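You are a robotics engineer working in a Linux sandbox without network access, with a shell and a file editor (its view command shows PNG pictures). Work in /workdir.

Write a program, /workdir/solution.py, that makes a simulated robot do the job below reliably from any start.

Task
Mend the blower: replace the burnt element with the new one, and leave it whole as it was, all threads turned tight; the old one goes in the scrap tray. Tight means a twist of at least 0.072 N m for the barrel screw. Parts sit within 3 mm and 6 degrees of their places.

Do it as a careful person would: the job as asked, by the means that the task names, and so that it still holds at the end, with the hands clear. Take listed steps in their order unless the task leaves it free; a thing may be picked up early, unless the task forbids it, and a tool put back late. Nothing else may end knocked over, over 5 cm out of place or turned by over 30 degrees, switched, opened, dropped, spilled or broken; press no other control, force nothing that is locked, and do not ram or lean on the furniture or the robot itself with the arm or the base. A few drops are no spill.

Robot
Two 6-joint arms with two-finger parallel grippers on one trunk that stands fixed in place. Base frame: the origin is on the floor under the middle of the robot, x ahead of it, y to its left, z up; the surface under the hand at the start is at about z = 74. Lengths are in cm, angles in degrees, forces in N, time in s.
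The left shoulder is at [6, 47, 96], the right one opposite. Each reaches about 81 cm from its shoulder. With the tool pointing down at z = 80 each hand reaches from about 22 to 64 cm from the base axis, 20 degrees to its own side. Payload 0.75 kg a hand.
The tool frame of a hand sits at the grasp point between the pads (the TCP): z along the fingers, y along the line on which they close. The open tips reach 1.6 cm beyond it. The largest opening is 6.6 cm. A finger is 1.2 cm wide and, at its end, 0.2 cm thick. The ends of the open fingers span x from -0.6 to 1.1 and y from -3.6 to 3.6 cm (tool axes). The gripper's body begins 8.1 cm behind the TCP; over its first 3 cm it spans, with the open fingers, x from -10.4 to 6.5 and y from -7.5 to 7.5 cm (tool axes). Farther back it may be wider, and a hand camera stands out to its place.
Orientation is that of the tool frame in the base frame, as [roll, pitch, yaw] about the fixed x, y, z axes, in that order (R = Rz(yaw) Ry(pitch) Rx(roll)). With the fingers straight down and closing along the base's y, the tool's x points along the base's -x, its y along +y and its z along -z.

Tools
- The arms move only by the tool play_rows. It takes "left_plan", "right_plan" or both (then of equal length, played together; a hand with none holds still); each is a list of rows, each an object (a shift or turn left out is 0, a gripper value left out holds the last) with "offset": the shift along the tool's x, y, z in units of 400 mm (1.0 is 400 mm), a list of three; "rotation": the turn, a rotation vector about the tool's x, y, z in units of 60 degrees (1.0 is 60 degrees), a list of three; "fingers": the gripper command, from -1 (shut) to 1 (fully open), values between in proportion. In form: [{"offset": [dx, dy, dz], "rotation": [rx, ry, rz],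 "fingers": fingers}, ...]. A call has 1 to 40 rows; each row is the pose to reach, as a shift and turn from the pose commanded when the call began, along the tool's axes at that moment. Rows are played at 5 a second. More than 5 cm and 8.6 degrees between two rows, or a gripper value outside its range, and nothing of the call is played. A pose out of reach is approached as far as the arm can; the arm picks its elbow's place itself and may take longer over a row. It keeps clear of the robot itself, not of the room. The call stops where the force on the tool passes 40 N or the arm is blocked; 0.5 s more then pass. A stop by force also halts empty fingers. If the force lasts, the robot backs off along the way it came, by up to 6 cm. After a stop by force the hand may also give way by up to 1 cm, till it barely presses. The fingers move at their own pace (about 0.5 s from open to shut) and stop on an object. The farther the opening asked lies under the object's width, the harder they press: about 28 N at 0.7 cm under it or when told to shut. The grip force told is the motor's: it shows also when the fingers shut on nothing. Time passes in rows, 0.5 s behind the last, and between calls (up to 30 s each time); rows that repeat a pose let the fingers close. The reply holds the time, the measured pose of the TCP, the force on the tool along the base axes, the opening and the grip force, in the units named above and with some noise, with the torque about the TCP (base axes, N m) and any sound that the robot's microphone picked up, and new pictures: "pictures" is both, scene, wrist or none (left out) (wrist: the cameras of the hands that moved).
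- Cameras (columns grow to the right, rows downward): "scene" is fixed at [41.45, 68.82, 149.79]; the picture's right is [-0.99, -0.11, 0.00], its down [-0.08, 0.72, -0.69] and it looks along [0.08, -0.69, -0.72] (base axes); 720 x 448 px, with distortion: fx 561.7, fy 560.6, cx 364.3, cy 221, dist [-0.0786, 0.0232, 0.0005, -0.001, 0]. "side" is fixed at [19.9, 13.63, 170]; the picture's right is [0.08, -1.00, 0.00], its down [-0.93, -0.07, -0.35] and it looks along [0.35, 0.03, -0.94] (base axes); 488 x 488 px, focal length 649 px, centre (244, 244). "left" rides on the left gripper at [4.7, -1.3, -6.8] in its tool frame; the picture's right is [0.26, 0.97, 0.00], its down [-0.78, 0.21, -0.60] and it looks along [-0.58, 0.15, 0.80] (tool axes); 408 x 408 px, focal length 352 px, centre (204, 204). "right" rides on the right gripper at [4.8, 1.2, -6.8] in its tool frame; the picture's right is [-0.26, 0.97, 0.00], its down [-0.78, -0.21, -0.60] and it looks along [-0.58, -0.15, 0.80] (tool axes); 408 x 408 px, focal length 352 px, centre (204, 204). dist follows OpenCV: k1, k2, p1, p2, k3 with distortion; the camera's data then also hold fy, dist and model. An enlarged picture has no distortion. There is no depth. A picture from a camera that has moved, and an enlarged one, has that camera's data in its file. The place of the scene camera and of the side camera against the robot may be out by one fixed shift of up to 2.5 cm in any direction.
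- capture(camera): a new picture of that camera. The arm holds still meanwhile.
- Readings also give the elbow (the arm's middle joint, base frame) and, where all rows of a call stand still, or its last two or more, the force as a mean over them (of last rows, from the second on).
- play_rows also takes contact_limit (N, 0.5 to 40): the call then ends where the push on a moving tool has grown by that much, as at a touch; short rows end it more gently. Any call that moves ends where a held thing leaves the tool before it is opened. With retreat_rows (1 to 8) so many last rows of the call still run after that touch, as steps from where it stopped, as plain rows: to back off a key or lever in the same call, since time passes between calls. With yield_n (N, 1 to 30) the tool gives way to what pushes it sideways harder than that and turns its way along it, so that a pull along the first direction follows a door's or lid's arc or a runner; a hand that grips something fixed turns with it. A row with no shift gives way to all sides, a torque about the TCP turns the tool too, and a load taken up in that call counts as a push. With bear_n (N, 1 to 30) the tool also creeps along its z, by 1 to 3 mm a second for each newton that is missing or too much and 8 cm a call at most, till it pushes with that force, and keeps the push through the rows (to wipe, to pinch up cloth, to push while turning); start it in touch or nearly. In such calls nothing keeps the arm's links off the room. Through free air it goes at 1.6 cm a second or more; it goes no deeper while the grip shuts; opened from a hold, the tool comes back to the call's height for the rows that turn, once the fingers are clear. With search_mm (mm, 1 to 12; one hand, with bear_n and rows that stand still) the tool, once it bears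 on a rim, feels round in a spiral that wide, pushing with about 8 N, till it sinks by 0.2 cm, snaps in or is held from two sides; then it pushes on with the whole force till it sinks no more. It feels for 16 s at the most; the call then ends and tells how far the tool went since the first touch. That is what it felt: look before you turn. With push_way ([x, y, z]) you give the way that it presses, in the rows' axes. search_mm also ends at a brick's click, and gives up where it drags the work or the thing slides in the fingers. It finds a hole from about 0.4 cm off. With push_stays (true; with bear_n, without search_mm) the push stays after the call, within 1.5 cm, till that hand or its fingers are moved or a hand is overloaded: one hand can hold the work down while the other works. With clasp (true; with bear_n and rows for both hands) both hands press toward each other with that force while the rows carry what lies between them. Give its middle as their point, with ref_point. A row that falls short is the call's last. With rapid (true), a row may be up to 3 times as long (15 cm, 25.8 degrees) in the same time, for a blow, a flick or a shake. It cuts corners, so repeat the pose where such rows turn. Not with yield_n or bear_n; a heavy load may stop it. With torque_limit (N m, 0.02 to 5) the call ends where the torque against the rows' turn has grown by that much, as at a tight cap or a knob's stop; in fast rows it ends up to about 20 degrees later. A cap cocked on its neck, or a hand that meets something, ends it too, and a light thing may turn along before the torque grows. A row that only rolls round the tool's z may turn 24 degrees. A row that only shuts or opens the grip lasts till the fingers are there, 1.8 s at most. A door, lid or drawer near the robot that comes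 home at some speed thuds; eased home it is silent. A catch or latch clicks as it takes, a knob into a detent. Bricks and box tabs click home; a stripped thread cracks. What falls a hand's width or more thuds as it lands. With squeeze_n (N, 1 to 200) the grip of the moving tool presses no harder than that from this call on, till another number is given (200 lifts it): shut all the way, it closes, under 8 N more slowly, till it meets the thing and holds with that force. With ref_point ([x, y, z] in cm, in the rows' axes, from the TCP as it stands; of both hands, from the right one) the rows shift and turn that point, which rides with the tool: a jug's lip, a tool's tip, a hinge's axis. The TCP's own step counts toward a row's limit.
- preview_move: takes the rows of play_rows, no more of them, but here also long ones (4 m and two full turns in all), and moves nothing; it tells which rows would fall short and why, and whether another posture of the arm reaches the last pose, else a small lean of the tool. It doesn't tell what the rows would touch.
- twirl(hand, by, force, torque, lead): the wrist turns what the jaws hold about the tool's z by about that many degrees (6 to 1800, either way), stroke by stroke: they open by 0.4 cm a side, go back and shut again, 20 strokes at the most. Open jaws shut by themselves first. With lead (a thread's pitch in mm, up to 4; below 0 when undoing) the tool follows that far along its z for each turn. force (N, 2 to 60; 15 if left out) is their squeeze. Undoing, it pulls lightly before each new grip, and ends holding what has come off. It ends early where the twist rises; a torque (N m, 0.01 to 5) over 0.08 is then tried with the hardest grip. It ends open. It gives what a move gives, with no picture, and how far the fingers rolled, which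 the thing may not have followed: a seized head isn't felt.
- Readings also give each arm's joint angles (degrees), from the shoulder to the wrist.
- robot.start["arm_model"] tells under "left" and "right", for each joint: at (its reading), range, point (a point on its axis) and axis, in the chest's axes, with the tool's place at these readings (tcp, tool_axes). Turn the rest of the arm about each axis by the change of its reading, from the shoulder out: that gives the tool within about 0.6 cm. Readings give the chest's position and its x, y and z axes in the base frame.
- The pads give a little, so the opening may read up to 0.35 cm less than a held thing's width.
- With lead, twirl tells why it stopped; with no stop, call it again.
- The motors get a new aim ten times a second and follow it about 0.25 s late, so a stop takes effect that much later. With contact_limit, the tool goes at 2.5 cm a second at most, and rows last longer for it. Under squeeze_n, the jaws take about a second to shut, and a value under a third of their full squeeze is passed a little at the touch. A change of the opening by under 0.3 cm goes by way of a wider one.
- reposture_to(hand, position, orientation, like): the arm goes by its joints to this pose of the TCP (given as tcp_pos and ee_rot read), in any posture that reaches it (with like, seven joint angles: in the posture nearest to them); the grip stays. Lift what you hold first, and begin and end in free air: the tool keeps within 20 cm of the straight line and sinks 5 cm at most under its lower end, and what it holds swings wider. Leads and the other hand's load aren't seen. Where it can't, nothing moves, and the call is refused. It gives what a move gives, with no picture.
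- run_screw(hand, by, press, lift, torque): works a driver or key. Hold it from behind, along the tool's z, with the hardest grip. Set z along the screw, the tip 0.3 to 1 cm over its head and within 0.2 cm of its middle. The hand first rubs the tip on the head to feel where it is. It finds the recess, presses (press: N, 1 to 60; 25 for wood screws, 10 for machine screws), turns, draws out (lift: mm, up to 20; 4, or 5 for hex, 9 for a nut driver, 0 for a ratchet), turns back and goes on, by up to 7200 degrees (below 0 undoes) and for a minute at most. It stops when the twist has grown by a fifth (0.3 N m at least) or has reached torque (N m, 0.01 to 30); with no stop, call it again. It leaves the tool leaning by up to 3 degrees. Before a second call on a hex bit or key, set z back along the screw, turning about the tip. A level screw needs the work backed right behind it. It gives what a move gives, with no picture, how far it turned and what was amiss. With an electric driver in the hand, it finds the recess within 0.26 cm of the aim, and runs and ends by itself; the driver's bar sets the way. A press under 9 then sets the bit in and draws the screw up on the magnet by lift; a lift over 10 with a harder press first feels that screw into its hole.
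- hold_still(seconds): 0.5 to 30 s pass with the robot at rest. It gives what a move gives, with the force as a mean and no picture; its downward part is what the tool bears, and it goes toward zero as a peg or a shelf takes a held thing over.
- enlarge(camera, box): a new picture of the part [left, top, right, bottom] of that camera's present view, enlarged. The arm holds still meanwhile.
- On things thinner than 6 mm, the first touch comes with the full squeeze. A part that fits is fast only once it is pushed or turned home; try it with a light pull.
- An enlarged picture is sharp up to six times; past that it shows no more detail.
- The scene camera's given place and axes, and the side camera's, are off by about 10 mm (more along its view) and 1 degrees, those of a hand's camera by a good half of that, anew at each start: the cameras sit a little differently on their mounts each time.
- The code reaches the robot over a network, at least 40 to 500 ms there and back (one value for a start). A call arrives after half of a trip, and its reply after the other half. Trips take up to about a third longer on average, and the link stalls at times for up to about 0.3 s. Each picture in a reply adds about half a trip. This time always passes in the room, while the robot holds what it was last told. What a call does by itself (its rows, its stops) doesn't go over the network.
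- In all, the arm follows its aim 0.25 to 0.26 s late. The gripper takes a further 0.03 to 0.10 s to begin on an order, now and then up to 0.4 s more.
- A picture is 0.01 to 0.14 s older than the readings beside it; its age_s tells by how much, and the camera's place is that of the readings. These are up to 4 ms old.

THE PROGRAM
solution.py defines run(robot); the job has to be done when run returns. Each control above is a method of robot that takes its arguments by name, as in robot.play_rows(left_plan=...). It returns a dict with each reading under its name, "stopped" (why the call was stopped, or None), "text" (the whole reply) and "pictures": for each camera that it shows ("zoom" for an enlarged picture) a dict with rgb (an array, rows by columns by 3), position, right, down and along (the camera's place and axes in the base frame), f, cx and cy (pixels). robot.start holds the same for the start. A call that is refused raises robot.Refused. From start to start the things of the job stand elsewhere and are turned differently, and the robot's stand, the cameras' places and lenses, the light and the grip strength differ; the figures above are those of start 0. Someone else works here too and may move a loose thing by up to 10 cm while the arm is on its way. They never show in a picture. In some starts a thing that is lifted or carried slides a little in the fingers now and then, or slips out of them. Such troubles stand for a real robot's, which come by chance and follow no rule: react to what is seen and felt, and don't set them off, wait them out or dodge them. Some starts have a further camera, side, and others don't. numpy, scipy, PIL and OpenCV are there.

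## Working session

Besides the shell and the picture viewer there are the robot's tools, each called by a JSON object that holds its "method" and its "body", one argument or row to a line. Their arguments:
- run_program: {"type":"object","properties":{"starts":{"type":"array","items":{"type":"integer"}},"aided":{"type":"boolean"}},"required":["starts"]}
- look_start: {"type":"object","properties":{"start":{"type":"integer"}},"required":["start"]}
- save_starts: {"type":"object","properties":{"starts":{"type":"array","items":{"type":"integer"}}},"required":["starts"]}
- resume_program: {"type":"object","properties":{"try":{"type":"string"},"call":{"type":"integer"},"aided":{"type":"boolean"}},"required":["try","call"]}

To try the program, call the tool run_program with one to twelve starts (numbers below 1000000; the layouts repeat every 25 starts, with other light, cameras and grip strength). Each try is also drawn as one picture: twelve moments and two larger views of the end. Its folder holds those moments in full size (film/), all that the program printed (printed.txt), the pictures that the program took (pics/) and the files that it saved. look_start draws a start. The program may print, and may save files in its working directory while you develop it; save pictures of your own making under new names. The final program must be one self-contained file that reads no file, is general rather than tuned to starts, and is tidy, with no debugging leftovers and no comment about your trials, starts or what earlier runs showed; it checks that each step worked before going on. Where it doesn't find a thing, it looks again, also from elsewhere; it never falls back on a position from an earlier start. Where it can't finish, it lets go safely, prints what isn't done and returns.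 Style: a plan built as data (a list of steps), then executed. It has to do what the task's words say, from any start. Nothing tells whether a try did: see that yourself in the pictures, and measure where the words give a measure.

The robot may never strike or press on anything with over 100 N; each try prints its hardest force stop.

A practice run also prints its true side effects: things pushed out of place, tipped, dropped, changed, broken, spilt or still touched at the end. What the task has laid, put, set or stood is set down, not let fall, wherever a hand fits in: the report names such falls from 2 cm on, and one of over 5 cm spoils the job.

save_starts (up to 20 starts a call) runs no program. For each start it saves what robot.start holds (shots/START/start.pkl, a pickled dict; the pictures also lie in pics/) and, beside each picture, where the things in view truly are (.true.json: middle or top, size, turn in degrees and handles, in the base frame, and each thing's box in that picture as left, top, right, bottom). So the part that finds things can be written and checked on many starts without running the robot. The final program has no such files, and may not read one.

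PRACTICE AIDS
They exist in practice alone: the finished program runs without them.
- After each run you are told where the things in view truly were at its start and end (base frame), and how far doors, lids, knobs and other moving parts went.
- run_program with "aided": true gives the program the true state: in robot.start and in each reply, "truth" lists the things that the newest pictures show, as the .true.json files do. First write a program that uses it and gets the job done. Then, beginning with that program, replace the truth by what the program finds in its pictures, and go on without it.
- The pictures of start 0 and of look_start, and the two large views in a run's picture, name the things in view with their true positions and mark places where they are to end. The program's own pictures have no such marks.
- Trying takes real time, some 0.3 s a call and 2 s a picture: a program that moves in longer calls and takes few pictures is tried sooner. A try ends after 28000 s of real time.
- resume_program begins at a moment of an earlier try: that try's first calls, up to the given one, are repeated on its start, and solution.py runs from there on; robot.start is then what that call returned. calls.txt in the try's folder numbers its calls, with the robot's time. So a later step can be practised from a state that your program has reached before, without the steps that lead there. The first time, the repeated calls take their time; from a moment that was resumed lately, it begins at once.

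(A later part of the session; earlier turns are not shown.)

```bash
cd /workdir; ls; ls dev dev/src; wc -l dev/src/*; cat dev/S.py; cat dev/src/a_motion.py dev/src/b_arm.py
```

```text
dev
pics
runs
shots
solution.py
start0
dev:
S.py
__pycache__
exp_fingers.py
fit1.py
fric.py
kin0.py
lib0.py
m1.py
mont.py
play.py
q1.py
rect.py
sfm.py
src

dev/src:
a_motion.py
b_arm.py
c_shapes.py
e_vision.py
f_world.py
  189 dev/src/a_motion.py
  188 dev/src/b_arm.py
   99 dev/src/c_shapes.py
  149 dev/src/e_vision.py
  170 dev/src/f_world.py
  795 total
import glob,pickle,sys,time
for _f in sorted(glob.glob('/workdir/dev/src/[a-y]_*.py')): exec(compile(open(_f).read(),_f,'exec'))
np.set_printoptions(precision=2,suppress=True,linewidth=200)
START=pickle.load(open('/workdir/shots/0/start.pkl','rb'))
def slim(r): return {k:v for k,v in r.items() if k not in('pictures','text')}
def arms(robot):
    if 'arm_model' not in robot.start: robot.start['arm_model']=START['arm_model']
    k=Link(robot); return k,Arm(k,'left'),Arm(k,'right')
def truth(k,name):
    return [t for t in k.readings.get('truth',[]) if name in t['name'] and 'centre' in t]
def brief(k,name): print('     ',[(t['name'][:9],t['centre'],t['yaw'],t['tilt']) for t in truth(k,name)])
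def extra(k):
    L=[l for l in k.readings['text'].split('\n') if not l.startswith(('time:','left_','right_','chest','left joints','right joints'))]
    if L: print('   TEXT',L)
def show(A,tag=''):
    print(tag,'t',A.link.readings['time'],A.read('tcp_pos'),A.read('ee_rot'),'F',A.read('wrist_force'),'M',A.read('moment'),'gap',A.gap,A.link.readings['stopped'] or '')
def Rm(e): return Rotation.from_euler('xyz',e,degrees=True).as_matrix()
def spin(A,tip,ax,ang,P=None,step=8.,dz=0):
    p0,R0=A.pose(); P=p0+R0@tip if P is None else P; a=R0@ax; n=int(max(1,np.ceil(abs(ang)/step))); Q=[]; q=A.q
    for i in range(1,n+1):
        R=turn(a*ang*i/n)@R0; q=A.reach(P+a*dz*i/n-R@tip,R,q); Q.append(q)
    return Q
def cal0(L):
    L.errors[OFFSETS]=[0.3,0.45,-2.2,0,-2.1,0.4]
    G=turn([1.5,1.5,0])@downward(180); tip=vec(0,.05,12.85); S=vec(45.13,27.69,85.3)+[.09,.08,0]
    q=L.chain.solve(S-G@tip,G); p,R=L.pose_at(q); L.errors[18:21]=vec(45.5,27.1,85.2)-p-R@tip
    return L.errors[18:21],R[:,2]
def tr(k,*names):
    out=[]
    for n in names:
        for t in truth(k,n): out.append('%s %s y%s t%s'%(t['name'].split()[-1][:4],t['centre'],t['yaw'],t['tilt']))
    print('    ','; '.join(out),(k.readings['stopped'] or '')[:60],[l for l in k.readings['text'].split('\n') if 'heard' in l] or '')
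"""Mends the hand blower: strips it, swaps the burnt element and builds it up again.

Lengths are in cm and angles in degrees. Poses are (position, rotation matrix) in the base frame.
"""
import cv2
import numpy as np
from scipy.optimize import least_squares
from scipy.spatial.transform import Rotation

X, Y, Z = np.eye(3)


class Trouble(Exception):
    """A step did not work."""


# ---------------------------------------------------------------- geometry

def vec(*values):
    return np.array(values, float)


def norm(v):
    return float(np.linalg.norm(v))


def unit(v):
    v = np.asarray(v, float)
    return v / np.maximum(np.linalg.norm(v, axis=-1, keepdims=True), 1e-9)


def turn(rotvec):
    """The matrix of a rotation vector."""
    return cv2.Rodrigues(np.radians(np.asarray(rotvec, float)))[0]


def rotvec(R):
    return Rotation.from_matrix(R).as_rotvec(degrees=True)


def orthonormal(R):
    u, _, v = np.linalg.svd(np.asarray(R, float))
    return u @ v


def frame(z, x):
    """Axes with this z, and an x as near to the given one as can be."""
    z = unit(z)
    x = unit(x - z * np.dot(x, z))
    return np.array([x, np.cross(z, x), z]).T


def swing(a, b):
    """The smallest rotation that takes direction a to direction b."""
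    a, b = unit(a), unit(b)
    axis = np.cross(a, b)
    return turn(unit(axis) * np.degrees(np.arctan2(norm(axis), a @ b)))


def angle_between(a, b):
    return float(np.degrees(np.arccos(np.clip(unit(a) @ unit(b), -1, 1))))


def heading(angle):
    return vec(np.cos(np.radians(angle)), np.sin(np.radians(angle)), 0)


def bearing(v):
    return float(np.degrees(np.arctan2(v[1], v[0])))


def wrap(angle, period=360):
    return (angle + period / 2) % period - period / 2


def downward(camera_side):
    """Fingers straight down, with the hand camera toward this bearing."""
    return frame(-Z, heading(camera_side))


# ---------------------------------------------------------------- arms

# What is learnt of an arm: its joints' zero offsets, their flex under weight,
# the place of the camera on the hand, and a local shift and turn of the hand.
OFFSETS, FLEX, MOUNT, LOCAL = (slice(k, k + 6) for k in (0, 6, 12, 18))
ARM_ERRORS = 24


class Link:
    """Passes calls on to the robot and keeps the newest readings."""

    def __init__(self, robot):
        self.robot = robot
        self.readings = robot.start

    def call(self, name, **arguments):
        reply = getattr(self.robot, name)(**arguments)
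        if "left_tcp_pos" in reply:
            self.readings = reply
        return reply


class Chain:
    """Kinematics of the six joints of an arm."""

    JOINTS = [0, 1, 3, 4, 5, 6]

    def __init__(self, start, side):
        model = start["arm_model"][side]
        chest = np.array(start["chest position"], float).round(0)
        self.home = np.array(model["at"])[self.JOINTS]
        self.limits = np.array(model["range"])[self.JOINTS]
        self.points = np.array(model["point"])[self.JOINTS] + chest
        self.axes = unit(np.array(model["axis"])[self.JOINTS])
        self.tcp = np.array(model["tcp"]) + chest
        self.tool_axes = orthonormal(np.array(model["tool_axes"]).T)
        self.shoulder, elbow, wrist = self.points[[1, 2, 4]]
        self.wrist = self.tool_axes.T @ (wrist - self.tcp)
        self.lengths = norm(elbow - self.shoulder), norm(wrist - elbow)
        self.zeros = np.zeros(6)
        self.zeros[:3] = self.home[:3] - vec(self.axes[0, 2] * bearing(wrist - self.shoulder),
                                             0, angle_between(elbow - self.shoulder, wrist - elbow))
        self.zeros[1] -= np.degrees(np.arctan2((elbow - self.shoulder) @ heading(bearing(wrist - self.shoulder)),
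                                               (elbow - self.shoulder)[2]))

    def links(self, q):
        """The tool's pose, and a point on and the direction of each joint's axis."""
        R, t, points, axes = np.eye(3), np.zeros(3), [], []
        for point, axis, angle in zip(self.points, self.axes, q - self.home):
            points.append(R @ point + t)
            axes.append(R @ axis)
            step = turn(axis * angle)
            t = t + R @ (point - step @ point)
            R = R @ step
        return R @ self.tcp + t, R @ self.tool_axes, np.array(points), np.array(axes)

    def forward(self, q):
        return self.links(q)[:2]

    def jacobian(self, q):
        p, _, points, axes = self.links(q)
        return np.vstack([np.radians(np.cross(axes, p - points).T), axes.T])

    def solve(self, p, R, near=None):
        """Joint angles for a pose, elbow up; None if it is out of reach.

        Of the two wrist postures it takes the one nearer to the given angles, else the unflipped.
        """
        wrist = p + R @ self.wrist - self.shoulder
        reach = norm(wrist)
        upper, fore = self.lengths
        if not 20 < reach < upper + fore - 0.02:
            return None
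        bend = np.degrees(np.arccos((reach ** 2 - upper ** 2 - fore ** 2) / (2 * upper * fore)))
        lift = np.degrees(np.arctan2(wrist[2], np.hypot(*wrist[:2]))
                          + np.arcsin(fore * np.sin(np.radians(bend)) / reach))
        q = vec(self.axes[0, 2] * bearing(wrist), 90 - lift, bend, 0, 0, 0) + self.zeros
        _, plain, _, axes = self.links(q)
        basis = frame(axes[3], np.cross(axes[4], axes[3]))
        M = basis.T @ R @ plain.T @ basis
        first, pitch = np.degrees([np.arctan2(M[1, 2], M[0, 2]), np.arccos(np.clip(M[2, 2], -1, 1))])
        last = np.degrees(np.arctan2(M[2, 1], -M[2, 0])) * np.sign(axes[5] @ axes[3])
        postures = [vec(first, pitch, last), vec(wrap(first + 180), -pitch, wrap(last + 180))]
        if near is None:
            q[3:] = min(postures, key=lambda w: abs(w[0]))
        else:
            postures = [near[3:] + wrap(w - near[3:]) for w in postures]
            q[3:] = min(postures, key=lambda w: norm(w - near[3:]))
        return self.polish(p, R, q)

    def polish(self, p, R, q, damping=1e-5):
        for _ in range(2):
            at, axes = self.forward(q)
            J = self.jacobian(q)
            q = q + np.linalg.solve(J.T @ J + damping * np.eye(6),
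                                    J.T @ np.r_[p - at, rotvec(R @ axes.T)])
        return q

    def allows(self, q, margin=3):
        return q is not None and bool(np.all(q > self.limits[:, 0] + margin)
                                      and np.all(q < self.limits[:, 1] - margin))

    def gravity(self, q):
        """The weight that each joint bears, as a lever arm of the hand's weight."""
        p, R, points, axes = self.links(q)
        masses = [(1, 1.2, (points[1] + points[2]) / 2), (2, 1.0, (points[2] + points[4]) / 2),
                  (5, 1.0, p + R @ vec(-1.5, 0, -12))]
        return np.array([sum(mass * axes[j] @ np.cross(at - points[j], -Z)
                             for last, mass, at in masses if j <= last) for j in range(6)])


class Arm:
    """One arm, moved in true poses: its readings are corrected by what its camera has seen.

    The joints trail their command by the sag under gravity and by a band of friction.
    The arm tracks that lead and adds it to what it commands.
    """

    SAG = vec(0, -0.013, -0.0104, -0.01, -0.012, 0)
    FRICTION = vec(0.15, 0.27, 0.3, 0.18, 0.24, 0.18)
    FRICTION_UNDER_LOAD = vec(0, 0.0056, 0.0035, 0, 0.005, 0)
    OPENING = 6.6

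    def __init__(self, link, side):
        self.link, self.side = link, side
        self.chain = Chain(link.robot.start, side)
        self.play_state = np.zeros(6)
        self.errors = np.zeros(ARM_ERRORS)

    def read(self, name):
        return self.link.readings[f"{self.side}_{name}"]

    @property
    def gap(self):
        return self.read("finger_gap")

    @property
    def q(self):
        """The joint angles as read, refined with the pose as read."""
        coarse = np.array(self.read("joint angles"))[Chain.JOINTS]
        p, R = self.chain.forward(coarse)
        axes = Rotation.from_euler("xyz", self.read("ee_rot"), degrees=True).as_matrix()
        weight = vec(5, 5, 5, 1, 1, 1)
        J = self.chain.jacobian(coarse) * weight[:, None]
        miss = np.r_[self.read("tcp_pos") - p, rotvec(axes @ R.T)] * weight
        return coarse + np.linalg.solve(J.T @ J + np.eye(6), J.T @ miss)

    def pose_at(self, q, errors=None):
        errors = self.errors if errors is None else errors
        p, R = self.chain.forward(q + errors[OFFSETS] + errors[FLEX] * self.chain.gravity(q))
        return p + errors[LOCAL][:3], turn(errors[LOCAL][3:]) @ R

    def pose(self):
        return self.pose_at(self.q)

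    def point(self, in_tool):
        p, R = self.pose()
        return p + R @ in_tool

    def joints_for(self, p, R, near=None):
        """The readings at which the tool truly has this pose; None if it cannot."""
        errors = self.errors
        q = self.chain.solve(p - errors[LOCAL][:3], turn(-errors[LOCAL][3:]) @ R, near)
        if q is None:
            return None
        q = q - errors[OFFSETS] - errors[FLEX] * self.chain.gravity(q)
        return q if self.chain.allows(q) and q[2] > 17 else None

    def reach(self, p, R, near=None):
        q = self.joints_for(p, R, near)
        if q is None:
            raise Trouble(f"the {self.side} arm cannot reach {np.round(p, 1)}")
        return q

    def lead(self, q):
        """The middle and the half width of the band in which the command may lie at rest."""
        weight = self.chain.gravity(q)
        return self.SAG * weight, self.FRICTION + self.FRICTION_UNDER_LOAD * np.abs(weight)

    def command(self, q, play_state):
        sag, band = self.lead(q)
        return q + sag + band * play_state

    def play(self, path, free=True, boost=1.0, hold=0, fingers=None, **options):
        """Plays one call along these joint angles. Not free: the tool may lean on something."""
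        start = self.q
        origin, axes = last = self.chain.forward(self.command(start, self.play_state))
        state = np.clip(self.play_state, -1.3, 1.3) if free else self.play_state
        anchor, rows = start, []
        for q in path:
            moves = np.abs(q - anchor) > 0.03
            way = np.sign(q - anchor)
            state = np.where(moves & (state * way < 1), state + boost * (way - state), state)
            anchor = np.where(moves, q, anchor)
            p, R = self.chain.forward(self.command(q, state))
            spin = rotvec(last[1].T @ R)
            parts = int(np.ceil(max(norm(p - last[0]) / 4.8, norm(spin) / 8.3, 1e-6)))
            for share in np.arange(1, parts + 1) / parts:
                rows.append({"offset": (axes.T @ (last[0] + (p - last[0]) * share - origin) / 40).tolist(),
                             "rotation": (rotvec(axes.T @ last[1] @ turn(spin * share)) / 60).tolist()})
            last = p, R
        rows += [dict(rows[-1]) for _ in range(hold)]
        if fingers is not None:
            for row in rows:
                row["fingers"] = 2 * fingers / self.OPENING - 1
        reply = self.link.call("play_rows", **{f"{self.side}_plan": rows}, **options)
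        end = self.q
        sag, band = self.lead(end)
        if reply["stopped"]:
            self.play_state = np.clip(-sag / band, -1.2, 1.2)
            return reply
        self.play_state = state + (path[-1] - end) / band
        if free:
            driven = (np.abs(end - start) > 0.15) & (np.abs(state) > 0.5) | (np.ptp(path, axis=0) > 1)
            self.play_state = np.where(driven, 0.7 * np.sign(state) + 0.3 * self.play_state, self.play_state)
            self.play_state = np.clip(self.play_state, -1.5, 1.5)
        return reply

    def follow(self, path, **options):
        """Plays a path of any length, and fails where the arm is stopped unasked."""
        calls = int(np.ceil(len(path) / 22))
        for part in np.array_split(np.array(path), calls):
            reply = self.play(list(part), **options)
            if reply["stopped"]:
                if "contact_limit" not in options and "torque_limit" not in options:
                    raise Trouble(f"the {self.side} arm was stopped: {reply['stopped']}")
                break
        return reply

    def line(self, p, R, step=3.0, about=np.zeros(3)):
        """A joint path on which a point of the tool goes straight to p."""
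        q = self.q
        p0, R0 = self.pose_at(q)
        p0 = p0 + R0 @ about
        spin = rotvec(R @ R0.T)
        count = int(np.ceil(max(norm(p - p0) / step, norm(spin) / 6.5, 1e-6)))
        path = []
        for share in np.arange(1, count + 1) / count:
            axes = turn(spin * share) @ R0
            q = self.reach(p0 + (p - p0) * share - axes @ about, axes, q)
            path.append(q)
        return path

    def move(self, p, R=None, step=3.0, about=np.zeros(3), **options):
        return self.follow(self.line(p, self.pose()[1] if R is None else R, step, about), **options)

    def sweep(self, target, **options):
        """Goes to these joint angles, all joints together."""
        q = self.q
        probes = [self.chain.forward(q + (target - q) * share) for share in np.linspace(0, 1, 13)]
        pace = max(max(norm(a[0] - b[0]) / 3.4, norm(rotvec(a[1].T @ b[1])) / 6.5)
                   for a, b in zip(probes, probes[1:]))
        count = int(np.ceil(12 * pace + 1e-6))
        return self.follow([q + (target - q) * k / count for k in range(1, count + 1)], **options)

    def nudge(self, p, R, about=np.zeros(3), free=True, **options):
        """One small step that puts a point of the tool at p, with as few joints as it takes."""
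        q = self.q
        at, axes = self.pose_at(q)
        lever = axes @ about
        J = self.chain.jacobian(q)
        J[:3] += np.radians(np.cross(J[3:].T, lever).T)
        weight = vec(1, 1, 0.5, 0.06, 0.06, 0.06)
        miss = np.r_[p - at - lever, rotvec(R @ axes.T)] * weight
        J = J * weight[:, None]
        used = np.ones(6, bool)
        while True:
            step = np.zeros(6)
            step[used] = np.linalg.solve(J[:, used].T @ J[:, used] + 4e-4 * np.eye(used.sum()), J[:, used].T @ miss)
            slight = np.where(used, np.abs(step) * np.maximum(np.linalg.norm(J, axis=0), 0.2), np.inf)
            if slight.min() > 0.045 or used.sum() == 1:
                break
            used[slight.argmin()] = False
        return self.play([q + step], free=free, boost=0.8, **options)

    def settle(self, p, R, about=np.zeros(3), within=0.08, tries=8):
        """Brings a point of the tool to p, within this distance sideways."""
        for _ in range(tries):
            at, axes = self.pose()
            miss = p - at - axes @ about
            if norm(miss[:2]) < within and abs(miss[2]) < 0.12 + within and norm(rotvec(R @ axes.T)) < 1.2:
                break
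            self.nudge(p, R, about)

    def go(self, p, R, about=np.zeros(3), within=0.15, step=3.0):
        self.move(p, R, step, about)
        self.settle(p, R, about, within)

    def roll(self, by, step=22, hold=0, **options):
        """Turns the last joint alone; positive is clockwise, seen from behind the hand."""
        count = int(np.ceil(abs(by) / step))
        rows = [{"rotation": [0, 0, by * min(k / count, 1) / 60]} for k in range(1, count + hold + 1)]
        return self.link.call("play_rows", **{f"{self.side}_plan": rows}, **options)

    def set_fingers(self, opening, rows=2, **options):
        row = {"fingers": 2 * opening / self.OPENING - 1}
        return self.link.call("play_rows", **{f"{self.side}_plan": [row] * rows}, **options)
```

```bash
cd /workdir; cat dev/src/c_shapes.py dev/src/e_vision.py dev/src/f_world.py
```

```text
# ---------------------------------------------------------------- shapes

# What sets a surface off from its surroundings: a mix of red, green and blue that is higher on it.
ANY, PALE, DARK, WARM, COOL, GREEN, NOT_GREEN, NONE = range(8)
TONES = np.array([[0.58, 0.58, 0.58], [0.58, 0.58, 0.58], [-0.58, -0.58, -0.58], [1, 0, -1], [-1, 0, 1],
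                  [-1, 1, 0], [1, -1, 0]], np.float32)


def circle(corners=48):
    angles = np.linspace(0, 2 * np.pi, corners, endpoint=False)
    return np.c_[np.cos(angles), np.sin(angles)]


def oblong(length, width, corner=0.01):
    """The outline of a rectangle with rounded corners."""
    angles = np.radians([[quarter + part for part in (0, 30, 60, 90)] for quarter in (0, 90, 180, 270)])
    centres = vec([1, 1], [-1, 1], [-1, -1], [1, -1]) * (vec(length, width) / 2 - corner)
    return (centres[:, None] + corner * np.dstack([np.cos(angles), np.sin(angles)])).reshape(-1, 2)


def skin(rings, tone, marks=(), solid=True):
    """The faces and edges of a surface through a stack of rings, listed from its foot to its top.

    The tone is that of its outline. Marks name the rings that also show where they are not on the
    outline, each with the tone of what follows it. A solid surface hides what lies behind it.
    """
    rings, marks = np.asarray(rings, float), dict(marks)
    count, corners = rings.shape[:2]
    beside = np.roll(rings, -1, axis=1)
    quads = np.stack([rings[:-1], beside[:-1], beside[1:], rings[1:]], axis=2).reshape(-1, 4, 3)
    face = np.arange(len(quads)).reshape(count - 1, corners)
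    below, above = np.vstack([face[:1], face]), np.vstack([face, face[-1:]])
    onward = np.gradient((rings + beside) / 2, axis=0)
    return {"quads": quads, "solid": np.full(len(quads), solid),
            "ends": np.vstack([np.stack([rings, beside], 2).reshape(-1, 2, 3), quads[:, [0, 3]]]),
            "faces": np.vstack([np.c_[below.ravel(), above.ravel()],
                                np.c_[np.roll(face, 1, axis=1).ravel(), face.ravel()]]),
            "onward": np.vstack([onward.reshape(-1, 3), np.zeros((len(quads), 3))]),
            "mark": np.r_[np.repeat([marks.get(k, NONE) for k in range(count)], corners),
                          np.full(len(quads), NONE)],
            "tone": np.full(count * corners + len(quads), tone)}


def loft(outline, profile, tone, at=(0, 0), solid=True):
    """A surface made of one outline at several sizes: the profile lists (scale, z) or (scale, z, mark)."""
    rings = [np.c_[outline * level[0] + at, np.full(len(outline), level[1])] for level in profile]
    return skin(rings, tone, {k: level[2] for k, level in enumerate(profile) if len(level) > 2}, solid)


def lathe(profile, tone, at=(0, 0), solid=True):
    return loft(circle(48 if max(level[0] for level in profile) > 0.6 else 16), profile, tone, at, solid)


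def spot(radius, at, z):
    """A dark hole in a level face."""
    return lathe([(radius, z, DARK), (0, z)], NONE, at, solid=False)


class Model:
    """The surfaces of one rigid thing."""

    def __init__(self, *skins):
        first = np.cumsum([0] + [len(part["quads"]) for part in skins])
        self.faces = np.vstack([part["faces"] + shift for part, shift in zip(skins, first)])
        self.quads, self.solid, self.ends, self.onward, self.mark, self.tone = (
            np.concatenate([part[key] for part in skins])
            for key in ("quads", "solid", "ends", "onward", "mark", "tone"))
        self.normals = unit(np.cross(self.quads[:, 2] - self.quads[:, 0], self.quads[:, 3] - self.quads[:, 1]))

    def facing(self, eye):
        return np.sum(self.normals * (eye - self.quads[:, 0]), axis=1) > 0

    def edges(self, eye):
        """The edges that show from this point: their ends, the way out across them and their tone."""
        front = self.facing(eye)[self.faces]
        outline = front[:, 0] != front[:, 1]
        tone = np.where(outline, self.tone, np.where(front[:, 0], self.mark, NONE))
        outward = np.where(outline[:, None], self.normals[self.faces].sum(axis=1), -self.onward)
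        shown = (tone != NONE) & (np.linalg.norm(self.ends[:, 1] - self.ends[:, 0], axis=1) > 1e-3)
        return self.ends[shown], outward[shown], tone[shown]


def hidden(points, quads, margin=0.12):
    """Which points, seen from the origin, lie behind one of these faces (which face the origin)."""
    if not len(quads) or not len(points):
        return np.zeros(len(points), bool)
    rays = unit(points).astype(np.float32)
    sides = np.cross(quads, np.roll(quads, -1, axis=1)).astype(np.float32)
    inside = np.ones((len(rays), len(quads)), bool)
    for k in range(4):
        inside &= rays @ sides[:, k].T <= 0
    ray, face = np.nonzero(inside)
    normals = np.cross(quads[face, 2] - quads[face, 0], quads[face, 3] - quads[face, 1])
    slope = np.minimum(np.sum(normals * rays[ray], axis=1), -1e-9)
    depth = np.sum(normals * quads[face, 0], axis=1) / slope
    behind = (depth > 0) & (depth < np.linalg.norm(points[ray], axis=1) - margin)
    return np.bincount(ray[behind], minlength=len(points)) > 0


# ---------------------------------------------------------------- pictures

class View:
    """One picture, and the fitting of a model's edges to it. Poses are in the camera's frame."""

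    def __init__(self, picture):
        self.rgb = picture["rgb"].astype(np.float32)
        self.f = picture["f"]
        self.centre = vec(picture["cx"], picture["cy"]) - 0.5
        self.size = vec(*self.rgb.shape[1::-1])
        self.random = np.random.default_rng(0)
        self.slope_maps = {}

    def project(self, points):
        return self.centre + self.f * points[..., :2] / np.maximum(points[..., 2:], 0.5)

    def ray(self, pixels):
        flat = (np.asarray(pixels, float) - self.centre) / self.f
        return unit(np.concatenate([flat, np.ones(flat.shape[:-1] + (1,))], axis=-1))

    def within(self, pixels, border=0):
        return np.all((pixels > border) & (pixels < self.size - 1 - border), axis=-1)

    def colours(self, pixels):
        flat = pixels.reshape(len(pixels), -1, 2).astype(np.float32)
        found = cv2.remap(self.rgb, flat, None, cv2.INTER_LINEAR, borderMode=cv2.BORDER_REPLICATE)
        return found.reshape(pixels.shape[:-1] + (3,))

    def trace(self, model, p, R, screen, border=3, most=500):
        """Points along the model's visible edges: in its own frame, with their normals and tones."""
        eye = -R.T @ p
        ends, outward, tone = model.edges(eye)
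        seen = ends @ R.T + p
        span = np.linalg.norm(seen[:, 1] - seen[:, 0], axis=1)
        pieces = np.ceil(span / 0.5).astype(int)
        edge = np.repeat(np.arange(len(ends)), pieces)
        rank = np.arange(len(edge)) - np.repeat(np.cumsum(pieces) - pieces, pieces)
        shares = (rank[:, None] + [0, 1]) / pieces[edge, None]
        parts = ends[edge, :1] + shares[..., None] * (ends[edge, 1:] - ends[edge, :1])
        seen = parts @ R.T + p
        pixels = self.project(seen)
        way = pixels[:, 1] - pixels[:, 0]
        length = np.linalg.norm(way, axis=1) * (seen[..., 2].min(axis=1) > 1.5)
        length *= self.within(pixels[:, 0], -20) | self.within(pixels[:, 1], -20)
        run = np.r_[0, np.cumsum(length)]
        stations = np.arange(1, run[-1], max(2.5, run[-1] / most))
        part = np.searchsorted(run, stations) - 1
        share = ((stations - run[part]) / length[part])[:, None]
        local = parts[part, 0] * (1 - share) + parts[part, 1] * share
        points = local @ R.T + p
        normals = unit(way[part, ::-1] * [1, -1])
        out = self.project(points + 0.01 * unit(outward[edge[part]]) @ R.T) - self.project(points)
        normals *= np.where(np.sum(normals * out, axis=1) < 0, -1, 1)[:, None]
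        own = model.quads[model.solid & model.facing(eye)] @ R.T + p
        keep = self.within(self.project(points), border) & ~hidden(points, own)
        aside = np.c_[normals, np.zeros(len(points))] * points[:, 2:] * 3.5 / self.f
        for side in (-1, 1):
            keep[keep] = ~hidden((points + side * aside)[keep], screen, 0.25)
        return local[keep], normals[keep], tone[edge[part]][keep]

    def shifts(self, points, pivot):
        """How the points' pixels move with a shift of the model and a turn about the pivot."""
        x, y, z = points.T
        lens = self.f / z[:, None, None] * np.stack([np.c_[z / z, 0 * z, -x / z], np.c_[0 * z, z / z, -y / z]], 1)
        return np.concatenate([lens, np.radians(np.cross((points - pivot)[:, None], lens))], axis=2)

    def slopes(self, blur):
        if blur not in self.slope_maps:
            soft = cv2.GaussianBlur(self.rgb, (0, 0), blur) @ TONES.T
            self.slope_maps[blur] = np.stack(np.gradient(soft, axis=(1, 0)), axis=-1) * blur / 7
        return self.slope_maps[blur]

    def agreement(self, pixels, normals, tones, blur):
        """How well each of many placings of the same edge points lies on edges of the picture."""
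        column, row = np.moveaxis(np.clip(pixels + 0.5, 0, self.size - 1).astype(int), -1, 0)
        slope = self.slopes(blur)[row, column, tones]
        across = -np.sum(slope * normals, axis=-1)
        along = np.abs(slope[..., 0] * normals[..., 1] - slope[..., 1] * normals[..., 0])
        strength = np.maximum(np.where(tones == ANY, 0.7 * np.abs(across), across) - 0.6 * along, 0)
        return np.mean(strength / (1 + strength) * self.within(pixels), axis=-1)

    def search(self, model, p, R, spread, screen):
        """The shift and turn, among those that the spread allows, at which the model agrees best."""
        local, normals, tones = self.trace(model, p, R, screen, border=-20, most=220)
        if len(local) < 15:
            return np.zeros(6)
        points = local @ R.T + p
        root = np.linalg.cholesky(spread)
        J = self.shifts(points, p) @ root
        _, reach, modes = np.linalg.svd(J.reshape(-1, 6) / np.sqrt(len(points)), full_matrices=False)
        if reach[0] < 1:
            return np.zeros(6)
        J = (J @ modes.T).reshape(-1, 6).astype(np.float32)
        pixels = self.project(points).astype(np.float32)
        count = int(np.clip(60 * np.prod(np.maximum(reach / 2.5, 1)), 400, 6000))
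        trials = 1.3 * self.random.standard_normal((count, 6))
        for blur in (3, 3, 2, 2, 1, 1) if reach[0] > 4 else (2, 1, 1):
            placed = pixels + (trials.astype(np.float32) @ J.T).reshape(len(trials), -1, 2)
            score = self.agreement(placed, normals, tones, blur) - 0.002 * np.sum(trials ** 2, axis=1)
            best = trials[np.argsort(-score)[:30]]
            steps = np.minimum(0.9 * blur / np.maximum(reach, 1e-6), 0.5)
            trials = np.vstack([best, np.repeat(best, 20, axis=0) + steps * self.random.standard_normal((600, 6))])
        return root @ modes.T @ best[0]

    def nearest_edges(self, pixels, normals, tones, reach):
        """How far along its normal each point's edge lies, and how strong it is."""
        steps = np.arange(-reach - 2, reach + 2.01, 0.5)
        line = pixels[:, None] + steps[:, None] * normals[:, None]
        along = normals[:, None, ::-1] * [1, -1]
        profile = sum(self.colours(line + k * along) for k in (-1, 0, 1)) / 3
        kernel = vec(1, 2.6, 3, 1.9, 0, -1.9, -3, -2.6, -1) / 19.7
        fall = np.lib.stride_tricks.sliding_window_view(profile, 9, axis=1) @ kernel
        steps = steps[4:-4]
        strength = np.where((tones == ANY)[:, None], np.linalg.norm(fall, axis=2),
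                            np.einsum("nkc,nc->nk", fall, TONES[tones]))
        before, peak, after = strength[:, :-2], strength[:, 1:-1], strength[:, 2:]
        merit = np.sqrt(np.clip(peak, 0, 40)) * np.exp(-(steps[1:-1] / reach) ** 2)
        merit *= (peak >= before) & (peak > after)
        best = np.arange(len(pixels)), merit.argmax(axis=1)
        bend = np.minimum(before[best] - 2 * peak[best] + after[best], -1e-6)
        return steps[1:-1][best[1]] + 0.25 * (before[best] - after[best]) / bend, peak[best] * (merit[best] > 0)

    def fit(self, model, p, R, spread, screen):
        """Fits a model that is expected at this pose, give or take the spread (a covariance).

        Returns its shift and turn, their covariance, the share of its edges found, and their number.
        """
        change, prior = self.search(model, p, R, spread, screen), np.linalg.inv(spread)
        for reach, retrace in ((5, True), (4, False), (3, True), (2.5, False), (2, False)):
            at, axes = p + change[:3], turn(change[3:]) @ R
            if retrace:
                local, normals, tones = self.trace(model, at, axes, screen)
                if len(local) < 15:
                    return np.zeros(6), spread, 0.0, len(local)
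            points = local @ axes.T + at
            noise = np.hypot(0.45, 0.012 * self.f / points[:, 2])
            miss, strength = self.nearest_edges(self.project(points), normals, tones, reach + np.median(noise))
            J = np.einsum("ni,nij->nj", normals, self.shifts(points, at))
            miss, start = np.where(strength > 0, miss, 99), change
            for _ in range(4):
                left = (miss - J @ (change - start)) / noise
                trust = np.clip((strength - 1.5) / 6, 0, 1) / (1 + (left / (0.6 * reach)) ** 2) ** 2
                weight = trust / noise ** 2 * min(0.35, 60 / len(points))
                information = prior + (J.T * weight) @ J
                change = np.linalg.solve(information, (J.T * weight) @ (miss + J @ start))
        found = (np.abs(left) < 2) & (strength > 3)
        return change, np.linalg.inv(information), float(found.mean()), len(points)


# ---------------------------------------------------------------- what is known

class Thing:
    """A rigid thing. Its pose is held in the frame of its parent: a thing, an arm, or the base."""

    def __init__(self, name, model, slot):
        self.name, self.model, self.slot = name, model, slot
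        self.parent = self.p = self.R = None


class World:
    """One Kalman filter over the errors of both arms and the poses of all things."""

    ARM_SPREAD = np.r_[1, 2, 2.5, 2, 2.5, 2, 0, [0.008] * 4, 0, [0.4] * 3, [0.6] * 3, [0.08] * 3, [0.15] * 3]

    def __init__(self, link):
        self.link = link
        self.left, self.right = self.arms = Arm(link, "left"), Arm(link, "right")
        self.slots = {arm: slice(k * ARM_ERRORS, (k + 1) * ARM_ERRORS) for k, arm in enumerate(self.arms)}
        self.things = {name: Thing(name, model, slice(2 * ARM_ERRORS + 6 * k, 2 * ARM_ERRORS + 6 * k + 6))
                       for k, (name, model) in enumerate(MODELS.items())}
        self.spread = np.diag(np.r_[self.ARM_SPREAD, self.ARM_SPREAD, np.zeros(6 * len(MODELS))] ** 2)
        self.joints = {arm: arm.q for arm in self.arms}
        self.mounts = {}
        for arm in self.arms:
            p, R = arm.pose()
            at, axes = self.camera_as_read(link.robot.start["pictures"][arm.side])
            self.mounts[arm] = R.T @ (at - p), R.T @ axes

    def __getitem__(self, name):
        return self.things[name]

    @staticmethod
    def camera_as_read(picture):
        return vec(*picture["position"]), orthonormal(np.c_[picture["right"], picture["down"], picture["along"]])

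    def put(self, thing, parent, p, R, spread):
        """Starts afresh on a thing: its pose in its parent's frame, and how unsure that is."""
        thing.parent, thing.p, thing.R = parent, np.array(p, float), R
        self.spread[thing.slot, :] = self.spread[:, thing.slot] = 0
        self.loosen(thing, spread)

    def loosen(self, thing, spread):
        self.spread[thing.slot, thing.slot] += np.diag(np.square(spread))

    def hand_over(self, thing, parent, spread):
        """Leaves a thing where it is, but lets it move with another parent."""
        self.catch_up()
        (p, R), (at, axes) = self.pose(thing), self.pose(parent)
        self.put(thing, parent, axes.T @ (p - at), axes.T @ R, spread)

    def catch_up(self, arm=None, q=None):
        """Takes in the arms' readings. What was learnt of one posture fades as an arm leaves it."""
        for each in self.arms:
            joints = q if each is arm else each.q
            kept = np.exp(-norm((joints - self.joints[each]) * [1, 1, 1, 0.5, 0.5, 0.03]) / 40)
            local = np.arange(self.slots[each].start, self.slots[each].stop)[LOCAL]
            each.errors[LOCAL] *= kept
            self.spread[local, :] *= kept
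            self.spread[:, local] *= kept
            self.spread[local, local] += (1 - kept ** 2) * self.ARM_SPREAD[LOCAL] ** 2
            self.joints[each] = joints

    def pose(self, item, change=None):
        """The pose of a thing or a hand in the base frame, if the state were changed so."""
        change = np.zeros(len(self.spread)) if change is None else change
        if item is None:
            return np.zeros(3), np.eye(3)
        if isinstance(item, Arm):
            return item.pose_at(self.joints[item], item.errors + change[self.slots[item]])
        at, axes = self.pose(item.parent, change)
        own = change[item.slot]
        return at + axes @ (item.p + own[:3]), axes @ turn(own[3:]) @ item.R

    def camera(self, arm, change=None):
        change = np.zeros(len(self.spread)) if change is None else change
        p, R = self.pose(arm, change)
        error = (arm.errors + change[self.slots[arm]])[MOUNT]
        return p + R @ (self.mounts[arm][0] + error[:3]), R @ turn(error[3:]) @ self.mounts[arm][1]

    def seen_from(self, arm, item, change=None):
        (p, R), (eye, axes) = self.pose(item, change), self.camera(arm, change)
        return axes.T @ (p - eye), axes.T @ R

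    def sensitivity(self, arm, item, change):
        """How a thing's pose before a camera changes with the state."""
        p, R = self.seen_from(arm, item, change)
        owners, A = {arm}, np.zeros((6, len(change)))
        link = item
        while link is not None:
            owners.add(link)
            link = getattr(link, "parent", None)
        for owner in owners:
            slot = self.slots[owner] if isinstance(owner, Arm) else owner.slot
            for k in range(slot.start, slot.stop):
                probe = change.copy()
                probe[k] += 1e-3
                at, axes = self.seen_from(arm, item, probe)
                skew = axes @ R.T
                A[:, k] = np.r_[at - p, np.degrees([skew[2, 1], skew[0, 2], skew[1, 0]])] / 1e-3
        return p, R, A

    def screen(self, arm, view, but):
        """The faces of all else that may hide something from this camera."""
        items = [(thing, thing.model) for thing in self.things.values() if thing.p is not None]
        items += [(hand, hand_model(hand.gap)) for hand in self.arms]
        faces = []
        for item, model in items:
            if item is not but:
                p, R = self.seen_from(arm, item)
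                quads = model.quads[model.solid & model.facing(-R.T @ p)] @ R.T + p
                pixels = view.project(quads)
                faces.append(quads[np.all((pixels.max(axis=1) > -25) & (pixels.min(axis=1) < view.size + 25), axis=1)
                                   | (quads[..., 2].min(axis=1) < 0.5) & (quads[..., 2].max(axis=1) > 0.5)])
        return np.concatenate(faces)

    def accept(self, arm, picture):
        """Makes a hand camera's picture the present one."""
        at, axes = self.camera_as_read(picture)
        R = axes @ self.mounts[arm][1].T
        self.catch_up(arm, arm.chain.polish(at - R @ self.mounts[arm][0], R, arm.q, damping=1e-3))
        return View(picture)

    def snap(self, arm, around=None, width=None):
        """A new picture; with a point and a width in cm, an enlarged one of that part."""
        if around is None:
            return self.accept(arm, self.link.call("capture", camera=arm.side)["pictures"][arm.side])
        self.catch_up()
        whole = View(self.link.robot.start["pictures"][arm.side])
        eye, axes = self.camera(arm)
        point = axes.T @ (around - eye)
        half = np.clip(whole.f * width / 2 / max(point[2], 1), 35, whole.size.min() / 2)
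        middle = np.clip(whole.project(point), half, whole.size - half)
        box = np.r_[middle - half, middle + half].round().astype(int).tolist()
        return self.accept(arm, self.link.call("enlarge", camera=arm.side, box=box)["pictures"]["zoom"])

    def observe(self, arm, view, item, needed=0.4):
        """Fits a thing, or a hand's fingers, in a picture; learns from it if enough of it is found.

        Returns the share of its edges that were found, or None if it is not in view.
        """
        model = hand_model(item.gap) if isinstance(item, Arm) else item.model
        change = np.zeros(len(self.spread))
        p, R, A = self.sensitivity(arm, item, change)
        jitter = np.diag(vec(0.008, 0.008, 0.02, 0.03, 0.03, 0.03) ** 2)
        spread = A @ self.spread @ A.T + jitter
        step, narrowed, found, count = view.fit(model, p, R, spread, self.screen(arm, view, item))
        if count < 15:
            return None
        if found < needed or step @ np.linalg.solve(spread, step) > 45:
            return min(found, 0.99 * needed)
        seen, seen_axes = p + step[:3], turn(step[3:]) @ R
        for attempt in range(2 if norm(step) > 1 else 1):
            if attempt:
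                p, R, A = self.sensitivity(arm, item, change)
            spread = A @ self.spread @ A.T + jitter
            gain = np.linalg.solve(spread, A @ self.spread).T
            change = gain @ (np.r_[seen - p, rotvec(seen_axes @ R.T)] + A @ change)
            if not attempt:
                learnt = np.linalg.inv(narrowed) - np.linalg.inv(spread)
        self.spread -= gain @ (spread - np.linalg.inv(np.linalg.inv(spread) + learnt)) @ gain.T
        self.spread = (self.spread + self.spread.T) / 2
        for each in self.arms:
            each.errors += change[self.slots[each]]
        for thing in self.things.values():
            if thing.p is not None:
                thing.p, thing.R = thing.p + change[thing.slot][:3], turn(change[thing.slot][3:]) @ thing.R
        return found
```

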